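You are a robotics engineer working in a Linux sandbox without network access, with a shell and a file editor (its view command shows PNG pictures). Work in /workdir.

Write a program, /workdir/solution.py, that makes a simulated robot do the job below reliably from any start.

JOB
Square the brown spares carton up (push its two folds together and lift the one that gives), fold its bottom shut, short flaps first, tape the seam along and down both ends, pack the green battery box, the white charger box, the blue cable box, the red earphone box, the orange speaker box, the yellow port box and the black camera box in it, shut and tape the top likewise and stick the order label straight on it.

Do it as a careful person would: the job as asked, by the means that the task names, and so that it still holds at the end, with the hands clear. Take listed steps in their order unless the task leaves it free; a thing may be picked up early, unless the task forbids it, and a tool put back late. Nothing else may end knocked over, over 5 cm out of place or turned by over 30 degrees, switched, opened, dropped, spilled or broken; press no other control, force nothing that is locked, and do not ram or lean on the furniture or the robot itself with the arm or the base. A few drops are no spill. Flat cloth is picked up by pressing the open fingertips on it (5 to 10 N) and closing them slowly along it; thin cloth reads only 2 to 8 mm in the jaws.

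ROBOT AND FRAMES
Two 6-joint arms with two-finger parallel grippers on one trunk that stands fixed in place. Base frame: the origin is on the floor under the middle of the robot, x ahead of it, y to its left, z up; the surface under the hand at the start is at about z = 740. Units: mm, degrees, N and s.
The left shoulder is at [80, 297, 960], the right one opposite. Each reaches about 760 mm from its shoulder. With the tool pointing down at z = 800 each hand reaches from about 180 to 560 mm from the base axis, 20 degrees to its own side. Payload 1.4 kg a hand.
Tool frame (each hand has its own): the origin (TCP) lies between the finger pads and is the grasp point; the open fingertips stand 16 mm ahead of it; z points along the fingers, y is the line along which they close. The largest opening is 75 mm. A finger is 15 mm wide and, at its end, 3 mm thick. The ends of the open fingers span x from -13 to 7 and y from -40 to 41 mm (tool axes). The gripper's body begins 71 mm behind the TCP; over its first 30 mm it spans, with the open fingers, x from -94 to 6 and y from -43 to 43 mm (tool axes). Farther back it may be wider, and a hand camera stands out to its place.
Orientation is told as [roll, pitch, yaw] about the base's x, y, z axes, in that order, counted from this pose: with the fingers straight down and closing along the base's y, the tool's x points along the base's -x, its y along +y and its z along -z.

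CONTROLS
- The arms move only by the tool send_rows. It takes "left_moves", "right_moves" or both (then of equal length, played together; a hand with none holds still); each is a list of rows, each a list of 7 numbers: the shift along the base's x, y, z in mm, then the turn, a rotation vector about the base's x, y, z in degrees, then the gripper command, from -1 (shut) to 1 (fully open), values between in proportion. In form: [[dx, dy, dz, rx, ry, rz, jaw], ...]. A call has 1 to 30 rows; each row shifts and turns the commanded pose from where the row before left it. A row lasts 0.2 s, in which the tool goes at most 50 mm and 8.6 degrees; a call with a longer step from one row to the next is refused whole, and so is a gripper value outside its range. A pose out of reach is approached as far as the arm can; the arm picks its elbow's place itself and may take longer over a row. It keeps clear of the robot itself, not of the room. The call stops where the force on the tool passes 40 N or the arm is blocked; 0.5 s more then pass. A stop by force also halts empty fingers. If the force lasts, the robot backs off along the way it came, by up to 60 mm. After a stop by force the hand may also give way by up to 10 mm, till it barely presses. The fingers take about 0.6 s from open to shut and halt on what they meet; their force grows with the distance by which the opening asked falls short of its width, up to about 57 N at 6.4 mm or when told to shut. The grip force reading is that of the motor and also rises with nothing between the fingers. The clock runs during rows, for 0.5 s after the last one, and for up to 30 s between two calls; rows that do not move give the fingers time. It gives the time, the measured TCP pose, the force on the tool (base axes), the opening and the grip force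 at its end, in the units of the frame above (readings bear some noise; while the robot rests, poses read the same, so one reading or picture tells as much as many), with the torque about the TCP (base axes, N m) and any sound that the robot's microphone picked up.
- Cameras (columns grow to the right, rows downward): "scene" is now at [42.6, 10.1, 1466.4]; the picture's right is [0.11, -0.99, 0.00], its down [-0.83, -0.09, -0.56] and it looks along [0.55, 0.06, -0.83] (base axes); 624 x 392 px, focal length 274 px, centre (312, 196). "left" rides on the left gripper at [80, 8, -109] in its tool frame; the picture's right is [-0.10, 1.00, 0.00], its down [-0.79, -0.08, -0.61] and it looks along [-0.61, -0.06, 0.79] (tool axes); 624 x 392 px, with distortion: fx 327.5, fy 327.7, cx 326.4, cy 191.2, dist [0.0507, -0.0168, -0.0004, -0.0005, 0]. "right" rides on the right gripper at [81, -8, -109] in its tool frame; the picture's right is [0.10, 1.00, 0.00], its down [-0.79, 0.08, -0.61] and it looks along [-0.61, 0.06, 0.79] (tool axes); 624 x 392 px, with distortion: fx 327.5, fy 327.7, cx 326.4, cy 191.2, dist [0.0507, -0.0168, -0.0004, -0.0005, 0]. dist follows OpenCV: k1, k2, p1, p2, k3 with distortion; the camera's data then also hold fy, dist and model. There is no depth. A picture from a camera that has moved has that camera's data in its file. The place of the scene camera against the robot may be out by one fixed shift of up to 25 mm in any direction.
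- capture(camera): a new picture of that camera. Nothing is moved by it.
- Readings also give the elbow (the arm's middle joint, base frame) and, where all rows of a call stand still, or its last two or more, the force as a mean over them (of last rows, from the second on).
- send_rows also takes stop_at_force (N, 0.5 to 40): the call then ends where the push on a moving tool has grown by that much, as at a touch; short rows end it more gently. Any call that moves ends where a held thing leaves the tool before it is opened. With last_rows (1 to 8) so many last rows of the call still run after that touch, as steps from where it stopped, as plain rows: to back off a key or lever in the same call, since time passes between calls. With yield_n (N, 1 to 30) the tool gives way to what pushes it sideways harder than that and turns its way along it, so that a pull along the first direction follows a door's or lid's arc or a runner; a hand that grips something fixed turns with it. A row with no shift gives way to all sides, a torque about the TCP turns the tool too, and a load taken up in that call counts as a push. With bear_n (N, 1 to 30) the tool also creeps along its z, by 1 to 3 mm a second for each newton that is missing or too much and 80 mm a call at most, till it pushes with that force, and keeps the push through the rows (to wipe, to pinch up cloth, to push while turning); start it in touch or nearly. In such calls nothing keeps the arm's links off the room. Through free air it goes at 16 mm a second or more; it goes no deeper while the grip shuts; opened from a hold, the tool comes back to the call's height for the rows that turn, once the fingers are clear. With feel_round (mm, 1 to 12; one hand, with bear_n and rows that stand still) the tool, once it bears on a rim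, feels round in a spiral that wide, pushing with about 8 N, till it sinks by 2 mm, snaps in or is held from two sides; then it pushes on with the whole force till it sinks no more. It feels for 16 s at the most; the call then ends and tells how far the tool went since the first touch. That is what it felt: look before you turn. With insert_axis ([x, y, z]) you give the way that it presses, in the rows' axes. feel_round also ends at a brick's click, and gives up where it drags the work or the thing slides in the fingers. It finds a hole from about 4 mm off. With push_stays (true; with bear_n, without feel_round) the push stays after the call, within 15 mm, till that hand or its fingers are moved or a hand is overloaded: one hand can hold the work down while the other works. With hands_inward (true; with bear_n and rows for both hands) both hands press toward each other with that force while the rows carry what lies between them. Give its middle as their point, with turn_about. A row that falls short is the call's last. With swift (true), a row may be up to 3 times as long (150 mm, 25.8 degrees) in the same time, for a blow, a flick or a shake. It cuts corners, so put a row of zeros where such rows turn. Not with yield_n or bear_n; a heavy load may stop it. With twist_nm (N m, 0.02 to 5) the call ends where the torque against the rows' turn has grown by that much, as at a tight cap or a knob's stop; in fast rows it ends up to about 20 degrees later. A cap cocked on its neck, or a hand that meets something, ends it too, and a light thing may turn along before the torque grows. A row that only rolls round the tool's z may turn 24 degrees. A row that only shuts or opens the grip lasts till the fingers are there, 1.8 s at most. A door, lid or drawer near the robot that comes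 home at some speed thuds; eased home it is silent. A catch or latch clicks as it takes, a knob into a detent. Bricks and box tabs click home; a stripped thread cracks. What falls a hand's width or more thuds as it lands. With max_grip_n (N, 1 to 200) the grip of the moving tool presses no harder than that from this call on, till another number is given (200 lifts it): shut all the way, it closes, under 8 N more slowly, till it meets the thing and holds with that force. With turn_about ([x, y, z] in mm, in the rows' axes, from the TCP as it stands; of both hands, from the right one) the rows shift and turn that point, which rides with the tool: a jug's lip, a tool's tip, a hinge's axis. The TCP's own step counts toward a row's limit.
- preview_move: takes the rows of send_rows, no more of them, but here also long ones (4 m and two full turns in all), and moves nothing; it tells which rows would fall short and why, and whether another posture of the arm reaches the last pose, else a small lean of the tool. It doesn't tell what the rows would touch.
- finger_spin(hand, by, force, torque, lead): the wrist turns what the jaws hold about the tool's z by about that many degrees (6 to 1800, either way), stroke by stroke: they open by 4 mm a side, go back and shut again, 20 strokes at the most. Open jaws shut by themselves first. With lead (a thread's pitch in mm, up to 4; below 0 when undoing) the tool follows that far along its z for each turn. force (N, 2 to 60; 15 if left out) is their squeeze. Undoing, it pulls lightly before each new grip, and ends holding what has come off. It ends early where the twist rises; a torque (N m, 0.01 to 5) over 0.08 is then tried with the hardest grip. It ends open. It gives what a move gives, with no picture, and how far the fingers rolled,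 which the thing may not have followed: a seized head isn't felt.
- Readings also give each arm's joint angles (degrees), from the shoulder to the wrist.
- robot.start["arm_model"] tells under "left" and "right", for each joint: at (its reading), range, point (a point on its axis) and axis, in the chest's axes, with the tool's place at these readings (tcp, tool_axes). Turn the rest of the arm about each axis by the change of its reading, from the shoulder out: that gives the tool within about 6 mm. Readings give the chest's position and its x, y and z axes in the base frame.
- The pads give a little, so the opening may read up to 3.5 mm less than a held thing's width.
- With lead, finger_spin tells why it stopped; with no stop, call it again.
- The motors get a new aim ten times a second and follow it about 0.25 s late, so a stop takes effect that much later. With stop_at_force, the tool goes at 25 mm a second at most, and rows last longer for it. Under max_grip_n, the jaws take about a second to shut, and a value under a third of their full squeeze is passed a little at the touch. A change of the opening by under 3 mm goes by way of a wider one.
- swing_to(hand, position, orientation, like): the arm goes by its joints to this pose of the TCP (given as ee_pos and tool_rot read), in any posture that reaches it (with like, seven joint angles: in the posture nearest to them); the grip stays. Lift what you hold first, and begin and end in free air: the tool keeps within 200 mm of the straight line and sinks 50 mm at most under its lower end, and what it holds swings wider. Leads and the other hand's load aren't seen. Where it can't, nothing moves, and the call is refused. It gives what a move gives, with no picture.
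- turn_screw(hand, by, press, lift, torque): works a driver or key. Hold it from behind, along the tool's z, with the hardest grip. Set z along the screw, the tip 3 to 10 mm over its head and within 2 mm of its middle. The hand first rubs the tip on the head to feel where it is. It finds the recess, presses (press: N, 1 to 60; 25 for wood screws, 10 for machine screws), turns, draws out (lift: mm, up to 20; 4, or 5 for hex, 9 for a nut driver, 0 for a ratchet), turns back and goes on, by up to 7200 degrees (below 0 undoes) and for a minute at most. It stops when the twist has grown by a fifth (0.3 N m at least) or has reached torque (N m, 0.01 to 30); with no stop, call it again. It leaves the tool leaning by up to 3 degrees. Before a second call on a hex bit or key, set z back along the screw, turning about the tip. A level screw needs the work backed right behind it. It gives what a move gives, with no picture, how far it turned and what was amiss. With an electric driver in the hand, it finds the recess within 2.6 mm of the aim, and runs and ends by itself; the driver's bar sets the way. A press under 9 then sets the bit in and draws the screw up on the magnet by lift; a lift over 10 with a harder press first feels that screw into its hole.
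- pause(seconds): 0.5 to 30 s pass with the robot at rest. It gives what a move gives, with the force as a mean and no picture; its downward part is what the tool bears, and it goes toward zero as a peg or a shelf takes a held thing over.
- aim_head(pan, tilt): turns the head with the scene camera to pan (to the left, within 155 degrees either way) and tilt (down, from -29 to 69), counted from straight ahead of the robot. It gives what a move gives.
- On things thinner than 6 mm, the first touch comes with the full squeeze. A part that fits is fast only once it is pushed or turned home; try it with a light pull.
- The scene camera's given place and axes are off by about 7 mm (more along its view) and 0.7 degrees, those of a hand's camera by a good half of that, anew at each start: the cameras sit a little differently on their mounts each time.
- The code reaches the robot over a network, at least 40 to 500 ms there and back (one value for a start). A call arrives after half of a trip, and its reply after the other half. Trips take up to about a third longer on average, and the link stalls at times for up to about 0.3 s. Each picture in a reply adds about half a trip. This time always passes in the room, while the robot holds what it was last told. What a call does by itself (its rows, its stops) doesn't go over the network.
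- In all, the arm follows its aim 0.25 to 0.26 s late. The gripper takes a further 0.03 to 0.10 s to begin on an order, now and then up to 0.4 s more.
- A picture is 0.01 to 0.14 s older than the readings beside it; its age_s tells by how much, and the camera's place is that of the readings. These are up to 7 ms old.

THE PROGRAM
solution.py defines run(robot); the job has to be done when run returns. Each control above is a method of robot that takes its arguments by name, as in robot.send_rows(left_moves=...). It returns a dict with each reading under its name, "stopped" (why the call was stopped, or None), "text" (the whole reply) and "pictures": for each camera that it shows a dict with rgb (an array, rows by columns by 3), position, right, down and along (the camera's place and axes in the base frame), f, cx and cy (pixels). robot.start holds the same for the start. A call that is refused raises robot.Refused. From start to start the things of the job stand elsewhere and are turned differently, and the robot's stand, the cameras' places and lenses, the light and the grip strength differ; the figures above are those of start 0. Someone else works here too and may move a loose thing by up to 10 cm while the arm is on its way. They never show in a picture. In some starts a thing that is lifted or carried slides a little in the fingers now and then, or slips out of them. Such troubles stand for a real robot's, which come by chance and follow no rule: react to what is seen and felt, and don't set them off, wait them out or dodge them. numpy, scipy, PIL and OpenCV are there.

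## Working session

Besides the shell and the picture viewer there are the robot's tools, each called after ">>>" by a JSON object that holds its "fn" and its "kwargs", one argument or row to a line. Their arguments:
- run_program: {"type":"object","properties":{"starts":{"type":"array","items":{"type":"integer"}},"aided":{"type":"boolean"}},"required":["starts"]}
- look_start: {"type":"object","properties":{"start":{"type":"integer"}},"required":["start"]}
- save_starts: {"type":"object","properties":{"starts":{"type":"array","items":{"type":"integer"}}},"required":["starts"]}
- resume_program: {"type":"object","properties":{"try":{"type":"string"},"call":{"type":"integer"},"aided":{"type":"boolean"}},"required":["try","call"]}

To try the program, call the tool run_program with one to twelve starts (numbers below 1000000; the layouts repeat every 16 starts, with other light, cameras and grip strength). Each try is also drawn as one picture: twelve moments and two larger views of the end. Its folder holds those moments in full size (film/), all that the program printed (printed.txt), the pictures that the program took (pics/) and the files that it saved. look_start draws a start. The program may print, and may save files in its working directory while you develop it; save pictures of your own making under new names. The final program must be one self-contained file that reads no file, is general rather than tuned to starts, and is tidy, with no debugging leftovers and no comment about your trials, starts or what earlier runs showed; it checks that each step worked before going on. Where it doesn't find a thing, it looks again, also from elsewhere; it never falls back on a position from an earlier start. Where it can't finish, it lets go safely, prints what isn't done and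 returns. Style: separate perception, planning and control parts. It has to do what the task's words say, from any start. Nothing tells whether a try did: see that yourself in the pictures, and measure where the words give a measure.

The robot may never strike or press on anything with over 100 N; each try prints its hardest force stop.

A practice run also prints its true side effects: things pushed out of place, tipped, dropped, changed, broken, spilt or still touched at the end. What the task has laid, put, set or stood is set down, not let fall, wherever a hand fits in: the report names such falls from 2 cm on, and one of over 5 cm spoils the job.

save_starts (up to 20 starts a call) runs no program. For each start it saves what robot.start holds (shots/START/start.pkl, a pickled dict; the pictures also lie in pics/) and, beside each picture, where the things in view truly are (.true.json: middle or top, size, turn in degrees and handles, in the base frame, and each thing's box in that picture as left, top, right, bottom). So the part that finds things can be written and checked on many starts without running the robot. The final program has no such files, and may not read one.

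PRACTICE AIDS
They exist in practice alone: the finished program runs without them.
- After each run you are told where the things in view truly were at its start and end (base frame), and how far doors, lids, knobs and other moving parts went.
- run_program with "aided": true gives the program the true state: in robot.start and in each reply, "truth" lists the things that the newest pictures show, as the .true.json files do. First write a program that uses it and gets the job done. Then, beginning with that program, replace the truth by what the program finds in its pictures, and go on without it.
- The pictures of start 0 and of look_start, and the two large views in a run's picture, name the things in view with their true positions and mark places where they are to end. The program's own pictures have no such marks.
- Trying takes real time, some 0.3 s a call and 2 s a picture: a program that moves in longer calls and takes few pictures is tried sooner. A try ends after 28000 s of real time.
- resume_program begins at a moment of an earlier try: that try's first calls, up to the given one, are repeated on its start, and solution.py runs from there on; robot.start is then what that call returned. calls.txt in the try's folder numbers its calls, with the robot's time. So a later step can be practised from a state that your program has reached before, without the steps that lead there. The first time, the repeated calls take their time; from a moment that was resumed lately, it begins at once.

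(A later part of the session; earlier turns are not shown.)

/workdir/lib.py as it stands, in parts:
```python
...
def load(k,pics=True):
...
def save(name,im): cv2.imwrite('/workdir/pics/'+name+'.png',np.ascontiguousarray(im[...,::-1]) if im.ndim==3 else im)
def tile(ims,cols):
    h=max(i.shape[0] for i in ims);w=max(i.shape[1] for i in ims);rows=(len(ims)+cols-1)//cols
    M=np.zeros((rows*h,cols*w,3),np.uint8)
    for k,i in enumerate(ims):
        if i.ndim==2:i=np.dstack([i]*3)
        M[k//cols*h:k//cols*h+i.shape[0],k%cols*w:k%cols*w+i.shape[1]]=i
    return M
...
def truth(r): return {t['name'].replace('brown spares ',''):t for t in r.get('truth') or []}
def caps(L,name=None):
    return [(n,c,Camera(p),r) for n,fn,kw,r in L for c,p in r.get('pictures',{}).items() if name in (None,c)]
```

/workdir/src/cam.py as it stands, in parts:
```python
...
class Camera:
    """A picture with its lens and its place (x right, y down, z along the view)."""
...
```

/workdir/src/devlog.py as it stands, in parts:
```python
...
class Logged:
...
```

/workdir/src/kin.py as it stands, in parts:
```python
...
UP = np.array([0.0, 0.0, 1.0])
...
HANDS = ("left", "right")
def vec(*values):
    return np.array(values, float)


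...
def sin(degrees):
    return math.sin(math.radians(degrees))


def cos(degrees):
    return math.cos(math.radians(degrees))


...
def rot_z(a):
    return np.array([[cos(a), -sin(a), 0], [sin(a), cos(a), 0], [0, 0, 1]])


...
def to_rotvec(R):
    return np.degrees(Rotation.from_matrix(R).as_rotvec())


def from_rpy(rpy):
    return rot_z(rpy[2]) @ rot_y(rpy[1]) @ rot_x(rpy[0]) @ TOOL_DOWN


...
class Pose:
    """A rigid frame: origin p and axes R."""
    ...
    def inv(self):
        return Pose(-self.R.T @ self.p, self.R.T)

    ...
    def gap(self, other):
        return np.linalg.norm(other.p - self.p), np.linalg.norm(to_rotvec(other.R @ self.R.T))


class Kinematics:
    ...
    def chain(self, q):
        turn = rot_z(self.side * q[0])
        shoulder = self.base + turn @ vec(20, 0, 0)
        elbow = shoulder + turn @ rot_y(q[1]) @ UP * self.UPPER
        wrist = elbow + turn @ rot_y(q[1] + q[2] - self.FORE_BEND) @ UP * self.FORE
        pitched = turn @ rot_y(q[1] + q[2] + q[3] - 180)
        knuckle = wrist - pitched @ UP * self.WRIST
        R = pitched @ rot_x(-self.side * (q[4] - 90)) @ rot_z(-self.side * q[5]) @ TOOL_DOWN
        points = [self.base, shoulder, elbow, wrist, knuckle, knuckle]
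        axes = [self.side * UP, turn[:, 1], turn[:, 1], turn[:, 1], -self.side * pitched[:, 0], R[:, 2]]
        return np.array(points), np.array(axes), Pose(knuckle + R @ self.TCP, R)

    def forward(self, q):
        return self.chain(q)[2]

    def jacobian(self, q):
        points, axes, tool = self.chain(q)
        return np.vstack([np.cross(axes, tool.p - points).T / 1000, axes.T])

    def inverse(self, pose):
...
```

```bash
cd /workdir; timeout 60 python3 - <<'EOF'
from lib import *
np.set_printoptions(precision=2)
for run in ('5_1','5_8'):
  L=load(run,False)
  for h in HANDS:
    N=[e[2] for e in L if e[1]=='note' and e[2]['h']==h];k=Kinematics(h)
    F=np.concatenate([n['F'] for n in N])
    for nm,fn in (('full',lambda J:np.linalg.inv(J.T)[:3]),('pinv',lambda J:np.linalg.pinv(J[:3].T))):
        A=np.vstack([fn(k.jacobian(n['q']))*np.radians(n['q']-n['qc']) for n in N])
        c,res,*_=np.linalg.lstsq(A,F,rcond=None); print(nm,c,np.sqrt(res/len(F)))
EOF
cat > src/rig.py <<'EOF'
class Failed(Exception):
    """A step that cannot be carried through."""


class Aim:
    """Where a hand is to be, how far open, and with what force it is to push there."""

    def __init__(self, pose, jaw=None, push=(0, 0, 0)):
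        self.pose, self.jaw, self.push = pose, jaw, np.array(push, float)

    def toward(self, other, share):
        return Aim(self.pose.toward(other.pose, share), self.jaw + share * (other.jaw - self.jaw),
                   self.push + share * (other.push - self.push))


class Arm:
    """One arm: turns wanted true poses into commands that allow for offsets, friction and load."""

    STIFFNESS = vec(80, 80, 80, 10, 10, 10)
    FRICTION = vec(0.42, 1.12, 1.0, 1.0, 1.1, 0.97)
    DROOP = vec(0, 0.18, 0.1, 0, 0, 0)
    TIP = vec(-3, 0, 16)

    def __init__(self, hand, readings):
        self.hand = hand
        self.kin = Kinematics(hand)
        self.offset = np.zeros(6)
        self.read(readings)
        self.restart()
        self.aim = Aim(self.pose, self.width if self.width > 3 else 0.0)
        self.weight, self.weight_at, self.push_at = 0.0, np.zeros(3), self.TIP

    def read(self, readings):
        self.joints = np.delete(np.array(readings[self.hand + "_joint angles"], float), 2)
        self.read_pose = Pose(readings[self.hand + "_ee_pos"], from_rpy(readings[self.hand + "_tool_rot"]))
        self.width = readings[self.hand + "_gripper_width"]
        self.force = np.array(readings[self.hand + "_wrist_force"], float)

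    def restart(self):
        self.command = self.read_pose
        self.lead = np.zeros(6)
        self.trim = np.zeros(6)
        self.wanted = self.joints + self.offset

    @property
    def pose(self):
        return self.kin.forward(self.joints + self.offset)

    def give(self, q, push):
        points, axes, tool = self.kin.chain(q)
        torque = np.zeros(6)
        for force, at in ((push, self.push_at), (UP * self.weight, self.weight_at)):
            torque += np.cross(axes, tool(at) - points) @ force / 1000
        return np.degrees(torque / self.STIFFNESS)

    def rows_to(self, aim):
        q = self.kin.inverse(aim.pose)
        if q is None or (q < self.kin.LOW - 6).any() or (q > self.kin.HIGH + 6).any():
            raise Failed(f"the {self.hand} hand cannot reach {np.round(aim.pose.p)} {q}")
        self.lead = np.clip(self.lead + (q - self.wanted) / 0.25, -1, 1)
        self.wanted, self.aim = q, aim
        q = q - self.offset + self.lead * self.FRICTION - self.DROOP + self.give(q, aim.push) + self.trim
        target = self.kin.forward(np.clip(q, self.kin.LOW + vec(1, 1, 17, 0.5, 1, 1), self.kin.HIGH - 0.5))
        step = np.r_[target.p - self.command.p, to_rotvec(target.R @ self.command.R.T)]
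        self.command = target
        return step


class Rig:
    """Both arms and the cameras."""

    def __init__(self, robot):
        self.robot = robot
        self.reply = robot.start
        self.arms = {hand: Arm(hand, robot.start) for hand in HANDS}
        self.left, self.right = self.arms["left"], self.arms["right"]

    def take(self, reply):
        self.reply = reply
        for arm in self.arms.values():
            arm.read(reply)

    def play(self, tracks, **options):
        """Play one aim a row for each hand in tracks; False if the robot stopped on the way."""
        rows = {hand: [] for hand in tracks}
        for aims in zip(*tracks.values()):
            steps = [self.arms[hand].rows_to(aim) for hand, aim in zip(tracks, aims)]
            parts = math.ceil(max(max(np.linalg.norm(s[:3]) / 49, np.linalg.norm(s[3:]) / 8.4, 0.1) for s in steps))
            for hand, aim, step in zip(tracks, aims, steps):
                rows[hand] += [[*map(float, step / parts), float(np.clip(aim.jaw / 37.5 - 1, -1, 1))]] * parts
        for first in range(0, len(rows[hand]), 30):
            self.take(self.robot.send_rows(**{h + "_moves": r[first:first + 30] for h, r in rows.items()}, **options))
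            if self.reply["stopped"]:
                for hand in tracks:
                    arm = self.arms[hand]
                    arm.restart()
                    arm.aim = Aim(arm.pose, arm.aim.jaw)
                return False
        return True

    def move(self, speed=150.0, turn=38.0, rest=0, grip=None, **ways):
        """Lead hands through their aims (or poses) on straight lines, in step with each other."""
        ways = {hand: list(way) if isinstance(way, (list, tuple)) else [way] for hand, way in ways.items()}
        tracks = {hand: [] for hand in ways}
        at = {hand: self.arms[hand].aim for hand in ways}
        for index in range(max(map(len, ways.values()))):
            goals = {}
            for hand, way in ways.items():
                goal = way[min(index, len(way) - 1)]
                goal = goal if isinstance(goal, Aim) else Aim(goal)
                goals[hand] = Aim(goal.pose, at[hand].jaw if goal.jaw is None else goal.jaw, goal.push)
            gaps = [at[hand].pose.gap(goals[hand].pose) for hand in ways]
            count = math.ceil(max(max(far / speed, angle / turn, 0.01) for far, angle in gaps) / 0.2)
            for hand in ways:
                tracks[hand] += [at[hand].toward(goals[hand], (k + 1) / count) for k in range(count)]
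            at = goals
        options = {} if grip is None else {"max_grip_n": grip}
        return self.play({hand: track + track[-1:] * rest for hand, track in tracks.items()}, **options)

    def travel(self, **goals):
        """Bring hands to aims by their joints."""
        goals = {hand: goal if isinstance(goal, Aim) else Aim(goal) for hand, goal in goals.items()}
        ends = {hand: (self.arms[hand].wanted, self.arms[hand].kin.inverse(goal.pose)) for hand, goal in goals.items()}
        if any(b is None for a, b in ends.values()):
            raise Failed("a pose is out of reach")
        count = math.ceil(max(np.abs(b - a).max() for a, b in ends.values()) / 5) + 1
        tracks = {}
        for hand, (a, b) in ends.items():
            arm = self.arms[hand]
            jaw = arm.aim.jaw if goals[hand].jaw is None else goals[hand].jaw
            tracks[hand] = [Aim(arm.kin.forward(a + (b - a) * (k + 1) / count), jaw) for k in range(count)]
        return self.play(tracks)

    def jaws(self, rest=3, grip=None, **widths):
        aims = {hand: Aim(self.arms[hand].aim.pose, width, self.arms[hand].aim.push) for hand, width in widths.items()}
        return self.move(rest=rest, grip=grip, **aims)

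    def look(self, name):
        return Camera(self.robot.capture(camera=name)["pictures"][name])
EOF
cat > src/devutil.py <<'EOF'
KNOWN=('time_s','left_','right_','chest','head pan','left joints','right joints','stops so far')
def dev(robot,state=None):
    robot=Logged(robot); rig=Rig(robot)
    take=rig.take
    def take2(r):
        take(r)
        extra=[l for l in r['text'].split('\n') if not l.startswith(KNOWN)]
        if extra: print('   #%d !!'%robot.n,' | '.join(extra)[:330])
    rig.take=take2
    return robot,rig
def setoff(rig,l,r):
    for a,o in ((rig.left,l),(rig.right,r)):
        a.offset=vec(*o); a.restart(); a.aim=Aim(a.pose,a.aim.jaw)
def hs(rig,*hands):
    return ' '.join('%s err%s %s F%s w%.1f'%(h[0].upper(),a.pose.p-a.aim.pose.p,to_rotvec(a.pose.R@a.aim.pose.R.T),a.force,a.width) for h,a in rig.arms.items() if h in (hands or HANDS))
def tr(rig,tag='',cam='scene',hands=(),things=()):
    r=rig.robot.capture(camera=cam); T={t['name'].replace('brown spares ',''):t for t in r.get('truth') or []}
    c=T.get('carton')
    s=' '.join('%s=%d'%(''.join(w[0] for w in n.split()[1:]).replace('f','F',1 if n.split()[1]=='front' else 0),t['now']) for n,t in sorted(T.items(),key=lambda e:e[0].split()[::-1]) if 'now' in t and 'carton' in n)
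    print('#%d %.0fs %s'%(rig.robot.n,rig.reply['time_s'],tag),(c['centre'],c['yaw'],c['tilt']) if c else '',s,'|',hs(rig,*hands))
    for n in things:
        for m in T:
            if n in m: print('    ',T[m])
    return T
def tip(p,R): return Pose(vec(*p)-R@Arm.TIP,R)
EOF
cat > src/e4.py <<'EOF'
def run(robot):
    robot,rig=dev(robot)
    setoff(rig,[-0.4,0,0,0.8,0.5,0],[0.7,-0.8,0.6,-1,1.9,-1])
    c=robot.truth['carton']; C=Pose([*c['centre'][:2],740],rot_z(c['yaw']+90))
    RL=C.R@from_rpy([0,-10,0]); RR=C.R@from_rpy([25,-10,0])
    rig.travel(left=Aim(tip(C([0,135,60]),RL),0),right=Aim(tip(C([0,-300,80]),RR),0))
    rig.move(left=tip(C([0,135,10]),RL),right=tip(C([0,-300,15]),RR),speed=80);tr(rig,'above')
    rig.move(left=tip(C([0,135,0]),RL),right=tip(C([0,-300,0]),RR),speed=30);tr(rig,'down'); rig.look('left');rig.look('right')
    rig.move(left=Aim(tip(C([0,124,0]),RL),push=[0,-2,0]),right=Aim(tip(C([0,-290,0]),RR),push=[0,2,0]),speed=20);tr(rig,'touch'); rig.look('left');rig.look('right')
    for a0,a1 in ((0,10),(10,30),(30,60),(60,90)):
        A=np.linspace(a0,a1,5)[1:]
        rig.move(left=[Aim(tip(C([0,124,0]),RL),push=[0,-3,0]) for a in A],right=[Aim(tip(C(vec(0,-120-170*cos(a),170*sin(a))+vec(0,0,-min(a,15))),C.R@from_rpy([25-a*.25,-10,0])),push=vec(0,cos(a),-sin(a))*3*max(0,1-a/70)) for a in A],speed=50)
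        tr(rig,'a%d'%a1)
    rig.look('right')
    R=C.R@from_rpy([0,-10,0])
    for top in (90,110,130,150):
        P=lambda a:tip(C(vec(0,-124-170*cos(a),170*sin(a)-15) if a<=90 else vec(0,-124-150*cos(a),150*sin(a))),R)
        rig.move(right=[P(a) for a in range(90,top+1,10)],speed=80,rest=3);tr(rig,'top%d'%top)
        rig.move(right=[P(a) for a in range(top,29,-10)],speed=100,rest=3);tr(rig,'back')
        rig.move(right=[P(a) for a in range(30,91,10)],speed=100)
EOF
cat > mk.sh <<'EOF'
#!/bin/bash
cd /workdir/src; cat kin.py cam.py rig.py devlog.py devutil.py "$@" > ../solution.py; python3 -m py_compile ../solution.py; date
EOF
chmod +x mk.sh; bash mk.sh e4.py
```

```text
full [27.36 23.77 18.06  7.01  8.17 -1.32] [1.49]
pinv [ 41.37  22.48 102.74   0.1   -7.73  24.32] [1.8]
full [ 28.59  25.32  32.3  -10.56  -3.92   2.48] [1.5]
pinv [ 37.71  30.24 101.71  24.55   4.23  31.83] [2.06]
full [31.26 29.54 30.43  3.1   7.24 -3.54] [0.72]
pinv [ 29.47  19.49  92.03   1.68  -9.64 -46.25] [1.56]
full [27.24 31.44 22.07  3.76 -9.8   1.53] [1.02]
pinv [27.21 18.72 97.45 -2.06  9.26 37.93] [1.62]
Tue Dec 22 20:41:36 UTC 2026
```

>>> {"fn": "run_program", "kwargs": {
  "starts": [8],
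  "aided": true
}}

```text
start 8: the program ran to its end; ended at 67 s after 40 calls; force stops 0; side effects: pk carton left is still touched; picture: runs/006_start8/film.png
truly, at the start (base frame, mm): brown spares carton middle [387.0, 98.0, 742.0], turned -89.0 degrees; green battery box middle [584.0, 106.0, 749.0], turned -150.0 degrees; brown spares carton inside top [342.0, 97.0, 828.0], turned -89.0 degrees; white charger box middle [265.0, 300.0, 757.0], turned -74.0 degrees; blue cable box middle [436.0, 268.0, 752.0], turned -98.0 degrees; red earphone box middle [364.0, 380.0, 754.0], turned -163.0 degrees; orange speaker box middle [585.0, 222.0, 753.0], turned 178.0 degrees; yellow port box middle [310.0, -267.0, 750.0], turned -60.0 degrees; black camera box middle [575.0, 364.0, 751.0], turned 25.0 degrees; order label middle [651.0, -319.0, 815.0], turned -134.0 degrees; brown spares carton back bottom flap middle [295.0, -73.0, 752.0], turned to 0.0 degrees (shut 90.0, open 0.0); brown spares carton front bottom flap middle [293.0, 96.0, 742.0], turned to 0.0 degrees (shut 90.0, open 0.0); brown spares carton back wall middle [389.0, -72.0, 752.0], turned to 178.0 degrees (shut 90.0, open 0.0); brown spares carton left bottom flap middle [296.0, 132.0, 749.0], turned to 0.0 degrees (shut 90.0, open 0.0); brown spares carton left wall middle [386.0, 133.0, 749.0], turned to 2.0 degrees (shut 90.0, open 0.0); brown spares carton back top flap middle [482.0, -71.0, 752.0], turned to 0.0 degrees (shut 90.0, open 0.0)
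truly, at the end (base frame, mm): brown spares carton middle [386.0, 93.0, 742.0], turned -91.0 degrees; green battery box middle [584.0, 106.0, 749.0], turned -150.0 degrees; brown spares carton inside top [341.0, 94.0, 828.0], turned -91.0 degrees; white charger box middle [265.0, 300.0, 757.0], turned -74.0 degrees; blue cable box middle [436.0, 280.0, 752.0], turned -97.0 degrees; red earphone box middle [364.0, 380.0, 754.0], turned -163.0 degrees; orange speaker box middle [585.0, 222.0, 753.0], turned 178.0 degrees; yellow port box middle [310.0, -267.0, 750.0], turned -60.0 degrees; black camera box middle [575.0, 364.0, 751.0], turned 25.0 degrees; order label middle [651.0, -319.0, 815.0], turned -134.0 degrees; brown spares carton left wall middle [386.0, 128.0, 749.0], turned to 2.0 degrees (shut 90.0, open 0.0); brown spares carton left bottom flap middle [296.0, 130.0, 749.0], turned to 0.1 degrees (shut 90.0, open 0.0); brown spares carton left top flap middle [476.0, 127.0, 749.0], turned to 0.1 degrees (shut 90.0, open 0.0); brown spares carton front bottom flap middle [292.0, 95.0, 742.0], turned to 0.0 degrees (shut 90.0, open 0.0); brown spares carton front top flap middle [480.0, 92.0, 742.0], turned to 0.0 degrees (shut 90.0, open 0.0); brown spares carton back wall middle [383.0, -77.0, 752.0], turned to 178.0 degrees (shut 90.0, open 0.0)
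truly, parts that move: brown spares carton back bottom flap turns from 90 (shut) to 0 (open) degrees: 0 at the start, 0 to 0.4 on the way, 0.4 at the end; brown spares carton front bottom flap turns from 90 (shut) to 0 (open) degrees: 0 at the start, 0 to 0 on the way, 0 at the end; brown spares carton back wall turns from 90 (shut) to 0 (open) degrees: 178 at the start, 177.9 to 178 on the way, 178 at the end; brown spares carton left bottom flap turns from 90 (shut) to 0 (open) degrees: 0 at the start, 0 to 0.1 on the way, 0.1 at the end; brown spares carton left wall turns from 90 (shut) to 0 (open) degrees: 2 at the start, 2 to 2.1 on the way, 2 at the end; brown spares carton back top flap turns from 90 (shut) to 0 (open) degrees: 0 at the start, 0 to 0.4 on the way, 0.4 at the end; brown spares carton left top flap turns from 90 (shut) to 0 (open) degrees: 0 at the start, 0 to 0.1 on the way, 0.1 at the end; brown spares carton right wall turns from 90 (shut) to 0 (open) degrees: 2 at the start, 2 to 2.1 on the way, 2 at the end
.2 -4.1 -2.1] w0.1
#15 13s a30 ([388.0, 99.0, 758.0], -90.0, 8) lbf=0 rbf=0 ltf=0 lw=2 rw=2 | L err[ 2.4 -0.2  1.8] [ 0.9 -0.6 -0.5] F[-3.   3.9  1.9] w0.0 R err[  0.6 -17.2  -7.9] [-3.7  0.4 -0.9] F[-0.2 -5.4 -4. ] w0.1
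#17 16s a60 ([386.0, 120.0, 778.0], -90.0, 18) Fbf=0 lbf=0 rbf=0 ltf=0 bw=178 lw=2 rw=2 | L err[ 1.7 15.1  1.9] [ 4.6 -0.3 -0.5] F[-3.1  7.5  1.5] w0.0 R err[ -5.7 -44.6  -3.1] [-9.3  1.2 -1.2] F[ -6.  -13.5   0.9] w0.1
#19 20s a90 ([383.0, 147.0, 789.0], -91.0, 23) Fbf=0 lbf=0 rbf=0 ltf=0 bw=177 lw=2 rw=2 | L err[-0.2 36.5  1.3] [9.4 0.3 0.1] F[-1.8 13.4 -0.1] w0.0 R err[-10.4 -89.4  11.9] [-17.9   2.7  -0.7] F[ -6.6 -21.1   4.8] w0.1
#22 22s top90 ([383.0, 147.0, 790.0], -91.0, 24) lbf=0 rbf=0 ltf=0 bw=177 lw=2 rw=2 | L err[-0.2 36.5  1.3] [9.4 0.3 0.1] F[-1.1 11.7  1.6] w0.0 R err[-11.2 -84.5  13.9] [-17.4   3.   -0.6] F[ -5.8 -20.6   4.3] w0.1
#24 26s back ([384.0, 117.0, 742.0], -90.0, 0) lbf=0 rbf=0 ltf=0 bw=178 lw=2 rw=2 | L err[-0.  16.8  1.4] [ 5.   0.6 -0.9] F[-0.4  5.9  4.3] w0.0 R err[-2.2  1.7 -0.6] [ 0.3 -0.   0.4] F[-1.1 -0.2  1.7] w0.1
#27 32s top110 ([384.0, 111.0, 742.0], -90.0, 0) Fbf=0 lbf=0 Ftf=0 ltf=0 bw=178 lw=2 | L err[ 0.2 11.9  1.4] [ 3.6  0.6 -0.7] F[-0.4  5.3  5.1] w0.0 R err[-0.1 -0.4  2.4] [ 0.1 -0.2 -0.1] F[-5.2 -7.6 -1.5] w0.1
#29 37s back ([384.0, 106.0, 742.0], -90.0, 0) lbf=0 rbf=0 ltf=0 bw=178 lw=2 rw=2 | L err[0.  7.  1.3] [ 2.3  0.7 -0.8] F[-0.7  4.3  3. ] w0.0 R err[0.9 1.  1.3] [ 0.4 -0.1  0.3] F[0.3 1.4 2.3] w0.1
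#32 44s top130 ([385.0, 98.0, 742.0], -91.0, 0) bbf=0 Fbf=0 lbf=0 Ftf=0 ltf=0 bw=178 lw=2 | L err[ 1.3 -0.5  1.5] [ 0.5  0.4 -0.9] F[-0.7  2.2  2.9] w0.0 R err[-1.  -0.5  3.7] [ 0.2 -0.4 -0.1] F[-6.9 -8.4 -1.3] w0.1
#34 49s back ([386.0, 94.0, 742.0], -91.0, 0) lbf=0 rbf=0 ltf=0 bw=178 lw=2 rw=2 | L err[ 2.3 -3.8  1.5] [-0.2  0.2 -1.1] F[-0.9  3.3  2.3] w0.0 R err[ 0.3 -0.1  1.9] [ 0.6 -0.1  0.4] F[-0.2  2.   2.9] w0.1
   #36 !! right hand out of reach, approached as far as the arm can: row 13 (row 13: the arm would meet the other arm; short by 11.0 mm and 0.0 degrees)
#37 56s top150 ([386.0, 94.0, 742.0], -91.0, 0) bbf=0 Fbf=0 lbf=0 btf=0 Ftf=0 ltf=0 bw=178 lw=2 | L err[ 2.5 -4.4  1.5] [-0.2  0.1 -1.2] F[-0.7  2.7  2.2] w0.0 R err[ 2.6 -7.  13.8] [ 0.3 -0.4 -0.2] F[ -6.9 -10.3  -0.2] w0.1
#39 63s back ([386.0, 93.0, 742.0], -91.0, 0) lbf=0 rbf=0 ltf=0 bw=178 lw=2 rw=2 | L err[ 3.2 -4.9  1.8] [-0.3  0.  -1.3] F[-0.8  1.8  2.7] w0.0 R err[ 1.5 -5.   9.1] [ 0.3 -0.1  0.4] F[0.7 0.9 1.4] w0.1
```

```bash
cd /workdir; cat runs/006*/printed.txt
```

```text
#3 5s above ([387.0, 98.0, 742.0], -89.0, 0) bbf=0 lbf=0 ltf=0 bw=178 lw=2 | L err[-2.8  0.4  0.7] [0.2 0.4 0.4] F[ 1.6 -0.3  1.9] w0.0 R err[-4.  -0.8 -1.5] [0.1 0.5 0.3] F[0.8 0.2 1.9] w0.1
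#5 6s down ([387.0, 98.0, 742.0], -89.0, 0) bbf=0 lbf=0 ltf=0 bw=178 lw=2 | L err[-0.5 -0.6  1.2] [ 0.1 -0.1  0.3] F[1.6 0.8 2. ] w0.0 R err[-0.8 -0.6  3.2] [ 0.3 -0.1  0.2] F[ 0.2 -0.6  5. ] w0.1
#9 8s touch ([387.0, 96.0, 742.0], -89.0, 0) lbf=0 rbf=0 ltf=0 lw=2 rw=2 | L err[ 1.  -1.7  1.7] [ 0.3 -0.6 -0.6] F[-5.8  2.7  2.9] w0.0 R err[-1.2 -6.5  3.2] [ 0.3  0.6 -1.1] F[ 0.3 -9.2  9. ] w0.1
#13 11s a10 ([388.0, 96.0, 745.0], -90.0, 2) lbf=0 rbf=0 bw=178 lw=2 rw=2 | L err[ 2.3 -2.3  1.8] [ 0.2 -0.5 -0.6] F[-3.2  3.1  1.4] w0.0 R err[-0.9 -3.9 -4. ] [-0.6  0.5 -0.4] F[ 0.2 -4.1 -2.1] w0.1
#15 13s a30 ([388.0, 99.0, 758.0], -90.0, 8) lbf=0 rbf=0 ltf=0 lw=2 rw=2 | L err[ 2.4 -0.2  1.8] [ 0.9 -0.6 -0.5] F[-3.   3.9  1.9] w0.0 R err[  0.6 -17.2  -7.9] [-3.7  0.4 -0.9] F[-0.2 -5.4 -4. ] w0.1
#17 16s a60 ([386.0, 120.0, 778.0], -90.0, 18) Fbf=0 lbf=0 rbf=0 ltf=0 bw=178 lw=2 rw=2 | L err[ 1.7 15.1  1.9] [ 4.6 -0.3 -0.5] F[-3.1  7.5  1.5] w0.0 R err[ -5.7 -44.6  -3.1] [-9.3  1.2 -1.2] F[ -6.  -13.5   0.9] w0.1
#19 20s a90 ([383.0, 147.0, 789.0], -91.0, 23) Fbf=0 lbf=0 rbf=0 ltf=0 bw=177 lw=2 rw=2 | L err[-0.2 36.5  1.3] [9.4 0.3 0.1] F[-1.8 13.4 -0.1] w0.0 R err[-10.4 -89.4  11.9] [-17.9   2.7  -0.7] F[ -6.6 -21.1   4.8] w0.1
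#22 22s top90 ([383.0, 147.0, 790.0], -91.0, 24) lbf=0 rbf=0 ltf=0 bw=177 lw=2 rw=2 | L err[-0.2 36.5  1.3] [9.4 0.3 0.1] F[-1.1 11.7  1.6] w0.0 R err[-11.2 -84.5  13.9] [-17.4   3.   -0.6] F[ -5.8 -20.6   4.3] w0.1
#24 26s back ([384.0, 117.0, 742.0], -90.0, 0) lbf=0 rbf=0 ltf=0 bw=178 lw=2 rw=2 | L err[-0.  16.8  1.4] [ 5.   0.6 -0.9] F[-0.4  5.9  4.3] w0.0 R err[-2.2  1.7 -0.6] [ 0.3 -0.   0.4] F[-1.1 -0.2  1.7] w0.1
#27 32s top110 ([384.0, 111.0, 742.0], -90.0, 0) Fbf=0 lbf=0 Ftf=0 ltf=0 bw=178 lw=2 | L err[ 0.2 11.9  1.4] [ 3.6  0.6 -0.7] F[-0.4  5.3  5.1] w0.0 R err[-0.1 -0.4  2.4] [ 0.1 -0.2 -0.1] F[-5.2 -7.6 -1.5] w0.1
#29 37s back ([384.0, 106.0, 742.0], -90.0, 0) lbf=0 rbf=0 ltf=0 bw=178 lw=2 rw=2 | L err[0.  7.  1.3] [ 2.3  0.7 -0.8] F[-0.7  4.3  3. ] w0.0 R err[0.9 1.  1.3] [ 0.4 -0.1  0.3] F[0.3 1.4 2.3] w0.1
#32 44s top130 ([385.0, 98.0, 742.0], -91.0, 0) bbf=0 Fbf=0 lbf=0 Ftf=0 ltf=0 bw=178 lw=2 | L err[ 1.3 -0.5  1.5] [ 0.5  0.4 -0.9] F[-0.7  2.2  2.9] w0.0 R err[-1.  -0.5  3.7] [ 0.2 -0.4 -0.1] F[-6.9 -8.4 -1.3] w0.1
#34 49s back ([386.0, 94.0, 742.0], -91.0, 0) lbf=0 rbf=0 ltf=0 bw=178 lw=2 rw=2 | L err[ 2.3 -3.8  1.5] [-0.2  0.2 -1.1] F[-0.9  3.3  2.3] w0.0 R err[ 0.3 -0.1  1.9] [ 0.6 -0.1  0.4] F[-0.2  2.   2.9] w0.1
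   #36 !! right hand out of reach, approached as far as the arm can: row 13 (row 13: the arm would meet the other arm; short by 11.0 mm and 0.0 degrees)
#37 56s top150 ([386.0, 94.0, 742.0], -91.0, 0) bbf=0 Fbf=0 lbf=0 btf=0 Ftf=0 ltf=0 bw=178 lw=2 | L err[ 2.5 -4.4  1.5] [-0.2  0.1 -1.2] F[-0.7  2.7  2.2] w0.0 R err[ 2.6 -7.  13.8] [ 0.3 -0.4 -0.2] F[ -6.9 -10.3  -0.2] w0.1
#39 63s back ([386.0, 93.0, 742.0], -91.0, 0) lbf=0 rbf=0 ltf=0 bw=178 lw=2 rw=2 | L err[ 3.2 -4.9  1.8] [-0.3  0.  -1.3] F[-0.8  1.8  2.7] w0.0 R err[ 1.5 -5.   9.1] [ 0.3 -0.1  0.4] F[0.7 0.9 1.4] w0.1
```

```bash
cd /workdir; cat > v.py <<'EOF'
# usage: v.py run cols scale items...   item: callno | callno:crop(x0,y0,x1,y1) | all | scene | hands ; scene pictures are cropped by default
import sys; from lib import *
C=caps(load(sys.argv[1])); cols=int(sys.argv[2]); sc=float(sys.argv[3]); ims=[]; scrop=(130,40,530,300)
for it in sys.argv[4:]:
    if it.startswith('c='): scrop=tuple(map(int,it[2:].split(','))); continue
    k,*cr=it.split(':')
    if '-' in k: a,b=map(int,k.split('-')); sel=[c for c in C if a<=c[0]<=b]
    else: sel=[c for c in C if c[0]>0 and (k=='all' or c[1]==k or (k=='hands' and c[1]!='scene')) or str(c[0])==k]
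    for n,c,cam,r in sel:
        im=cam.rgb; box=tuple(map(int,cr[0].split(','))) if cr else scrop if c=='scene' else None
        if box: im=im[box[1]:box[3],box[0]:box[2]]
        f=sc*min(624/im.shape[1],392/im.shape[0]); im=cv2.resize(im,None,fx=f,fy=f,interpolation=cv2.INTER_CUBIC if f>1 else cv2.INTER_AREA)
        im=(255*(im/255.)**0.75).astype(np.uint8)
        cv2.putText(im,f'{n} {c}',(3,14),0,0.5,(255,255,0),1); ims.append(im)
save('o',tile(ims,cols)); print([(c[0],c[1][0]) for c in C] if not ims else len(ims))
EOF
python3 v.py 6 3 0.8 6 7 10 11 15 19
```

```text
6
```

View /workdir/pics/o.png

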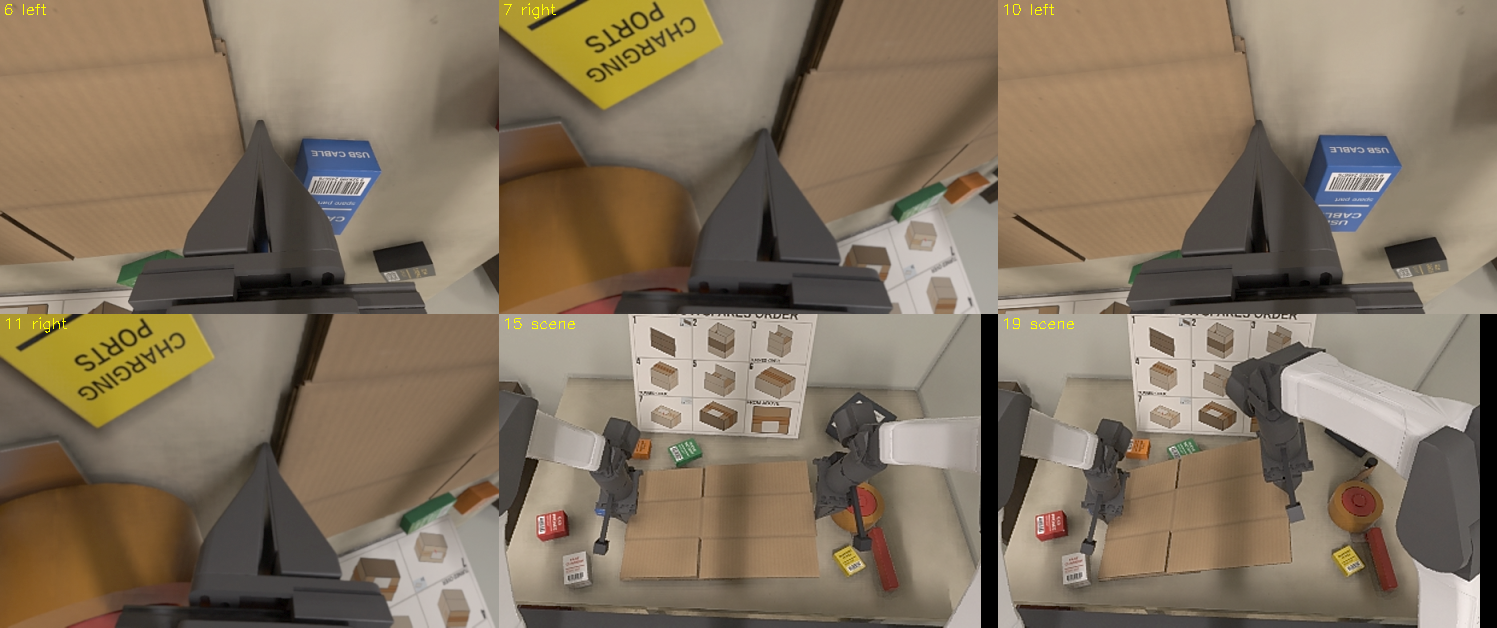

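```bash
cd /workdir; cat > src/e5.py <<'EOF'
def run(robot):
    robot,rig=dev(robot)
    setoff(rig,[-0.4,0,0,0.8,0.5,0],[0.7,-0.8,0.6,-1,1.9,-1])
    c=robot.truth['carton']; C=Pose([*c['centre'][:2],740],rot_z(c['yaw']+90))
    RL=lambda r:C.R@from_rpy([-r,-10,0]); RR=lambda r:C.R@from_rpy([r,-10,0])
    X=-15
    rig.travel(left=Aim(tip(C([X,135,60]),RL(17)),0),right=Aim(tip(C([X,-300,80]),RR(17)),0))
    rig.move(left=tip(C([X,132,10]),RL(17)),right=tip(C([X,-300,15]),RR(17)),speed=80)
    rig.move(left=tip(C([X,132,0]),RL(17)),right=tip(C([X,-300,1]),RR(17)),speed=30)
    def sq(f,rl,rr,zl,zr,**k):
        rig.move(left=Aim(tip(C([X,123,zl]),RL(rl)),push=[0,-f,0]),right=Aim(tip(C([X,-295,zr]),RR(rr)),push=[0,f,0]),speed=30,turn=15,**k)
        gap=np.linalg.norm(rig.left.pose(Arm.TIP)-rig.right.pose(Arm.TIP))
        print(robot.n,f,rl,rr,zl,zr,'gap %.1f'%gap,hs(rig))
        return gap<408
    def tests():
        sq(3,17,17,0,1,rest=2);sq(6,17,17,0,1,rest=2)
        for f in (8,15,22,29):
            for rl,rr in ((17,20),(25,12),(20,17),(14,22),(10,17),(17,20)):
                if sq(f,rl,rr,0,25,rest=2): return
            tr(rig,'f%d'%f)
    tests()
    tr(rig,'end');rig.look('left');rig.look('right')
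EOF
bash mk.sh e5.py
```

```text
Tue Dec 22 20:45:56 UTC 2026
```

>>> {"fn": "run_program", "kwargs": {
  "starts": [8],
  "aided": true
}}

```text
start 8: the program ran to its end; ended at 21 s after 16 calls; force stops 0; side effects: pk carton is still touched; pk carton right is still touched; pk carton left is still touched; picture: runs/007_start8/film.png
truly, at the start (base frame, mm): brown spares carton middle [387.0, 98.0, 742.0], turned -89.0 degrees; green battery box middle [584.0, 106.0, 749.0], turned -150.0 degrees; brown spares carton inside top [342.0, 97.0, 828.0], turned -89.0 degrees; white charger box middle [265.0, 300.0, 757.0], turned -74.0 degrees; blue cable box middle [436.0, 268.0, 752.0], turned -98.0 degrees; red earphone box middle [364.0, 380.0, 754.0], turned -163.0 degrees; orange speaker box middle [585.0, 222.0, 753.0], turned 178.0 degrees; yellow port box middle [310.0, -267.0, 750.0], turned -60.0 degrees; black camera box middle [575.0, 364.0, 751.0], turned 25.0 degrees; order label middle [651.0, -319.0, 815.0], turned -134.0 degrees; brown spares carton back bottom flap middle [295.0, -73.0, 752.0], turned to 0.0 degrees (shut 90.0, open 0.0); brown spares carton front bottom flap middle [293.0, 96.0, 742.0], turned to 0.0 degrees (shut 90.0, open 0.0); brown spares carton back wall middle [389.0, -72.0, 752.0], turned to 178.0 degrees (shut 90.0, open 0.0); brown spares carton left bottom flap middle [296.0, 132.0, 749.0], turned to 0.0 degrees (shut 90.0, open 0.0); brown spares carton left wall middle [386.0, 133.0, 749.0], turned to 2.0 degrees (shut 90.0, open 0.0); brown spares carton back top flap middle [482.0, -71.0, 752.0], turned to 0.0 degrees (shut 90.0, open 0.0)
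truly, at the end (base frame, mm): brown spares carton middle [389.0, 98.0, 748.0], turned -90.0 degrees; green battery box middle [584.0, 106.0, 749.0], turned -150.0 degrees; brown spares carton inside top [344.0, 102.0, 835.0], turned -90.0 degrees; white charger box middle [265.0, 300.0, 757.0], turned -74.0 degrees; blue cable box middle [436.0, 268.0, 752.0], turned -98.0 degrees; red earphone box middle [364.0, 380.0, 754.0], turned -163.0 degrees; orange speaker box middle [585.0, 222.0, 753.0], turned 178.0 degrees; yellow port box middle [310.0, -267.0, 750.0], turned -60.0 degrees; black camera box middle [575.0, 364.0, 751.0], turned 25.0 degrees; order label middle [651.0, -319.0, 815.0], turned -134.0 degrees; brown spares carton left wall middle [389.0, 133.0, 753.0], turned to 2.0 degrees (shut 90.0, open 0.0); brown spares carton right wall middle [390.0, -107.0, 762.0], turned to 2.0 degrees (shut 90.0, open 0.0); brown spares carton left bottom flap middle [299.0, 133.0, 753.0], turned to 0.0 degrees (shut 90.0, open 0.0); brown spares carton right bottom flap middle [300.0, -107.0, 761.0], turned to -0.0 degrees (shut 90.0, open 0.0); red tape gun middle [399.0, -308.0, 769.0], turned 5.0 degrees; brown spares carton back wall middle [390.0, -71.0, 767.0], turned to 178.0 degrees (shut 90.0, open 0.0)
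truly, parts that move: brown spares carton back bottom flap turns from 90 (shut) to 0 (open) degrees: 0 at the start, 0 to 0 on the way, 0 at the end; brown spares carton front bottom flap turns from 90 (shut) to 0 (open) degrees: 0 at the start, 0 to 0 on the way, 0 at the end; brown spares carton back wall turns from 90 (shut) to 0 (open) degrees: 178 at the start, 178 to 178 on the way, 178 at the end; brown spares carton left bottom flap turns from 90 (shut) to 0 (open) degrees: 0 at the start, 0 to 0 on the way, 0 at the end; brown spares carton left wall turns from 90 (shut) to 0 (open) degrees: 2 at the start, 2 to 2 on the way, 2 at the end; brown spares carton back top flap turns from 90 (shut) to 0 (open) degrees: 0 at the start, 0 to 0 on the way, 0 at the end; brown spares carton left top flap turns from 90 (shut) to 0 (open) degrees: 0 at the start, 0 to 0 on the way, 0 at the end; brown spares carton right wall turns from 90 (shut) to 0 (open) degrees: 2 at the start, 2 to 2 on the way, 2 at the end
4 3 17 17 0 1 gap 417.5 L err[-1.8  5.6  1.7] [-0.3  0.1  0.1] F[-1.8  9.1  9.7] w0.0 R err[-0.5  5.7  2. ] [ 1.6 -0.1  0.1] F[-0.8 -2.7  4.6] w0.1
5 6 17 17 0 1 gap 411.2 L err[-2.5  4.8  1.6] [-0.2  0.1 -0.4] F[-1.5 10.2  9.7] w0.0 R err[-1.4 10.8  2.5] [2.7 0.1 0.5] F[-3.4 -5.   4.2] w0.1
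6 8 17 20 0 25 gap 410.6 L err[-1.5  4.3  2.3] [-0.2 -0.2 -0.9] F[-1.7 10.8  9.1] w0.0 R err[ 0.4 11.7  3.1] [ 2.4 -0.1  0.9] F[-1.  -3.  -2.6] w0.1
7 8 25 12 0 25 gap 411.2 L err[-2.5  4.5  2.4] [ 1.  -1.2 -2.9] F[-5.8  8.5  7.9] w0.0 R err[ 0.9 11.2  2. ] [3.2 0.2 0.3] F[-0.7 -7.3 -4.3] w0.1
8 8 20 17 0 25 gap 410.7 L err[-1.5 -3.   3.1] [-1.6 -0.8 -2.8] F[ 4.4  8.4 -0.8] w0.0 R err[0.7 4.1 0.9] [ 1.  -0.   0.6] F[ 1.3 -5.   1.2] w0.1
9 8 14 22 0 25 gap 410.7 L err[-1.7 -3.6  2.9] [-1.7 -0.8 -3.3] F[-0.1  8.9 -1.1] w0.0 R err[0.4 3.4 1.7] [ 0.9 -0.2  0.4] F[ 0.4 -4.7  1.9] w0.1
10 8 10 17 0 25 gap 410.4 L err[-1.7 -3.   2.8] [-1.5 -0.3 -3.3] F[-1.2  7.8 -3. ] w0.0 R err[-3.   4.  -1.3] [1.7 0.7 0.1] F[-0.1 -8.1 -4.1] w0.1
11 8 17 20 0 25 gap 411.1 L err[-0.  -0.9  2.3] [-0.3 -1.3 -3.8] F[-0.2  6.5  4. ] w0.0 R err[-0.7  5.8  0.6] [ 1.  -0.   0.6] F[-0.1 -4.2  2. ] w0.1
#12 19s f8 ([389.0, 98.0, 748.0], -90.0, 3) Fbf=0 lbf=0 ltf=0 bw=178 lw=2 | L err[-0.  -0.9  2.3] [-0.3 -1.3 -3.8] F[-0.2  6.5  4. ] w0.0 R err[-0.7  5.8  0.6] [ 1.  -0.   0.6] F[-0.1 -4.2  2. ] w0.1
13 15 17 20 0 25 gap 407.5 L err[-0.3 -2.5  2.7] [-0.9 -1.9 -6.3] F[ 0.4 11.2  5.3] w0.0 R err[-1.1  7.4  1. ] [1.4 0.  0.8] F[ -0.1 -11.4   1.6] w0.1
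#14 20s end ([389.0, 98.0, 748.0], -90.0, 3) Fbf=0 lbf=0 ltf=0 bw=178 lw=2 | L err[-0.3 -2.5  2.7] [-0.9 -1.9 -6.3] F[ 0.4 11.2  5.3] w0.0 R err[-1.1  7.4  1. ] [1.4 0.  0.8] F[ -0.1 -11.4   1.6] w0.1
```

```bash
cd /workdir; cat runs/007*/printed.txt
```

```text
4 3 17 17 0 1 gap 417.5 L err[-1.8  5.6  1.7] [-0.3  0.1  0.1] F[-1.8  9.1  9.7] w0.0 R err[-0.5  5.7  2. ] [ 1.6 -0.1  0.1] F[-0.8 -2.7  4.6] w0.1
5 6 17 17 0 1 gap 411.2 L err[-2.5  4.8  1.6] [-0.2  0.1 -0.4] F[-1.5 10.2  9.7] w0.0 R err[-1.4 10.8  2.5] [2.7 0.1 0.5] F[-3.4 -5.   4.2] w0.1
6 8 17 20 0 25 gap 410.6 L err[-1.5  4.3  2.3] [-0.2 -0.2 -0.9] F[-1.7 10.8  9.1] w0.0 R err[ 0.4 11.7  3.1] [ 2.4 -0.1  0.9] F[-1.  -3.  -2.6] w0.1
7 8 25 12 0 25 gap 411.2 L err[-2.5  4.5  2.4] [ 1.  -1.2 -2.9] F[-5.8  8.5  7.9] w0.0 R err[ 0.9 11.2  2. ] [3.2 0.2 0.3] F[-0.7 -7.3 -4.3] w0.1
8 8 20 17 0 25 gap 410.7 L err[-1.5 -3.   3.1] [-1.6 -0.8 -2.8] F[ 4.4  8.4 -0.8] w0.0 R err[0.7 4.1 0.9] [ 1.  -0.   0.6] F[ 1.3 -5.   1.2] w0.1
9 8 14 22 0 25 gap 410.7 L err[-1.7 -3.6  2.9] [-1.7 -0.8 -3.3] F[-0.1  8.9 -1.1] w0.0 R err[0.4 3.4 1.7] [ 0.9 -0.2  0.4] F[ 0.4 -4.7  1.9] w0.1
10 8 10 17 0 25 gap 410.4 L err[-1.7 -3.   2.8] [-1.5 -0.3 -3.3] F[-1.2  7.8 -3. ] w0.0 R err[-3.   4.  -1.3] [1.7 0.7 0.1] F[-0.1 -8.1 -4.1] w0.1
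11 8 17 20 0 25 gap 411.1 L err[-0.  -0.9  2.3] [-0.3 -1.3 -3.8] F[-0.2  6.5  4. ] w0.0 R err[-0.7  5.8  0.6] [ 1.  -0.   0.6] F[-0.1 -4.2  2. ] w0.1
#12 19s f8 ([389.0, 98.0, 748.0], -90.0, 3) Fbf=0 lbf=0 ltf=0 bw=178 lw=2 | L err[-0.  -0.9  2.3] [-0.3 -1.3 -3.8] F[-0.2  6.5  4. ] w0.0 R err[-0.7  5.8  0.6] [ 1.  -0.   0.6] F[-0.1 -4.2  2. ] w0.1
13 15 17 20 0 25 gap 407.5 L err[-0.3 -2.5  2.7] [-0.9 -1.9 -6.3] F[ 0.4 11.2  5.3] w0.0 R err[-1.1  7.4  1. ] [1.4 0.  0.8] F[ -0.1 -11.4   1.6] w0.1
#14 20s end ([389.0, 98.0, 748.0], -90.0, 3) Fbf=0 lbf=0 ltf=0 bw=178 lw=2 | L err[-0.3 -2.5  2.7] [-0.9 -1.9 -6.3] F[ 0.4 11.2  5.3] w0.0 R err[-1.1  7.4  1. ] [1.4 0.  0.8] F[ -0.1 -11.4   1.6] w0.1
```

```bash
cd /workdir; sed -i 's/-self.side \* pitched\[:, 0\], R\[:, 2\]\]/-self.side * pitched[:, 0], self.side * R[:, 2]]/' src/kin.py; sed -i 's/return gap<408/return gap<408-f*0.7/; s/for f in (8,15,22,29)/for f in (15,24,33)/' src/e5.py; bash mk.sh e5.py
```

```text
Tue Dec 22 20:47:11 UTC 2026
```

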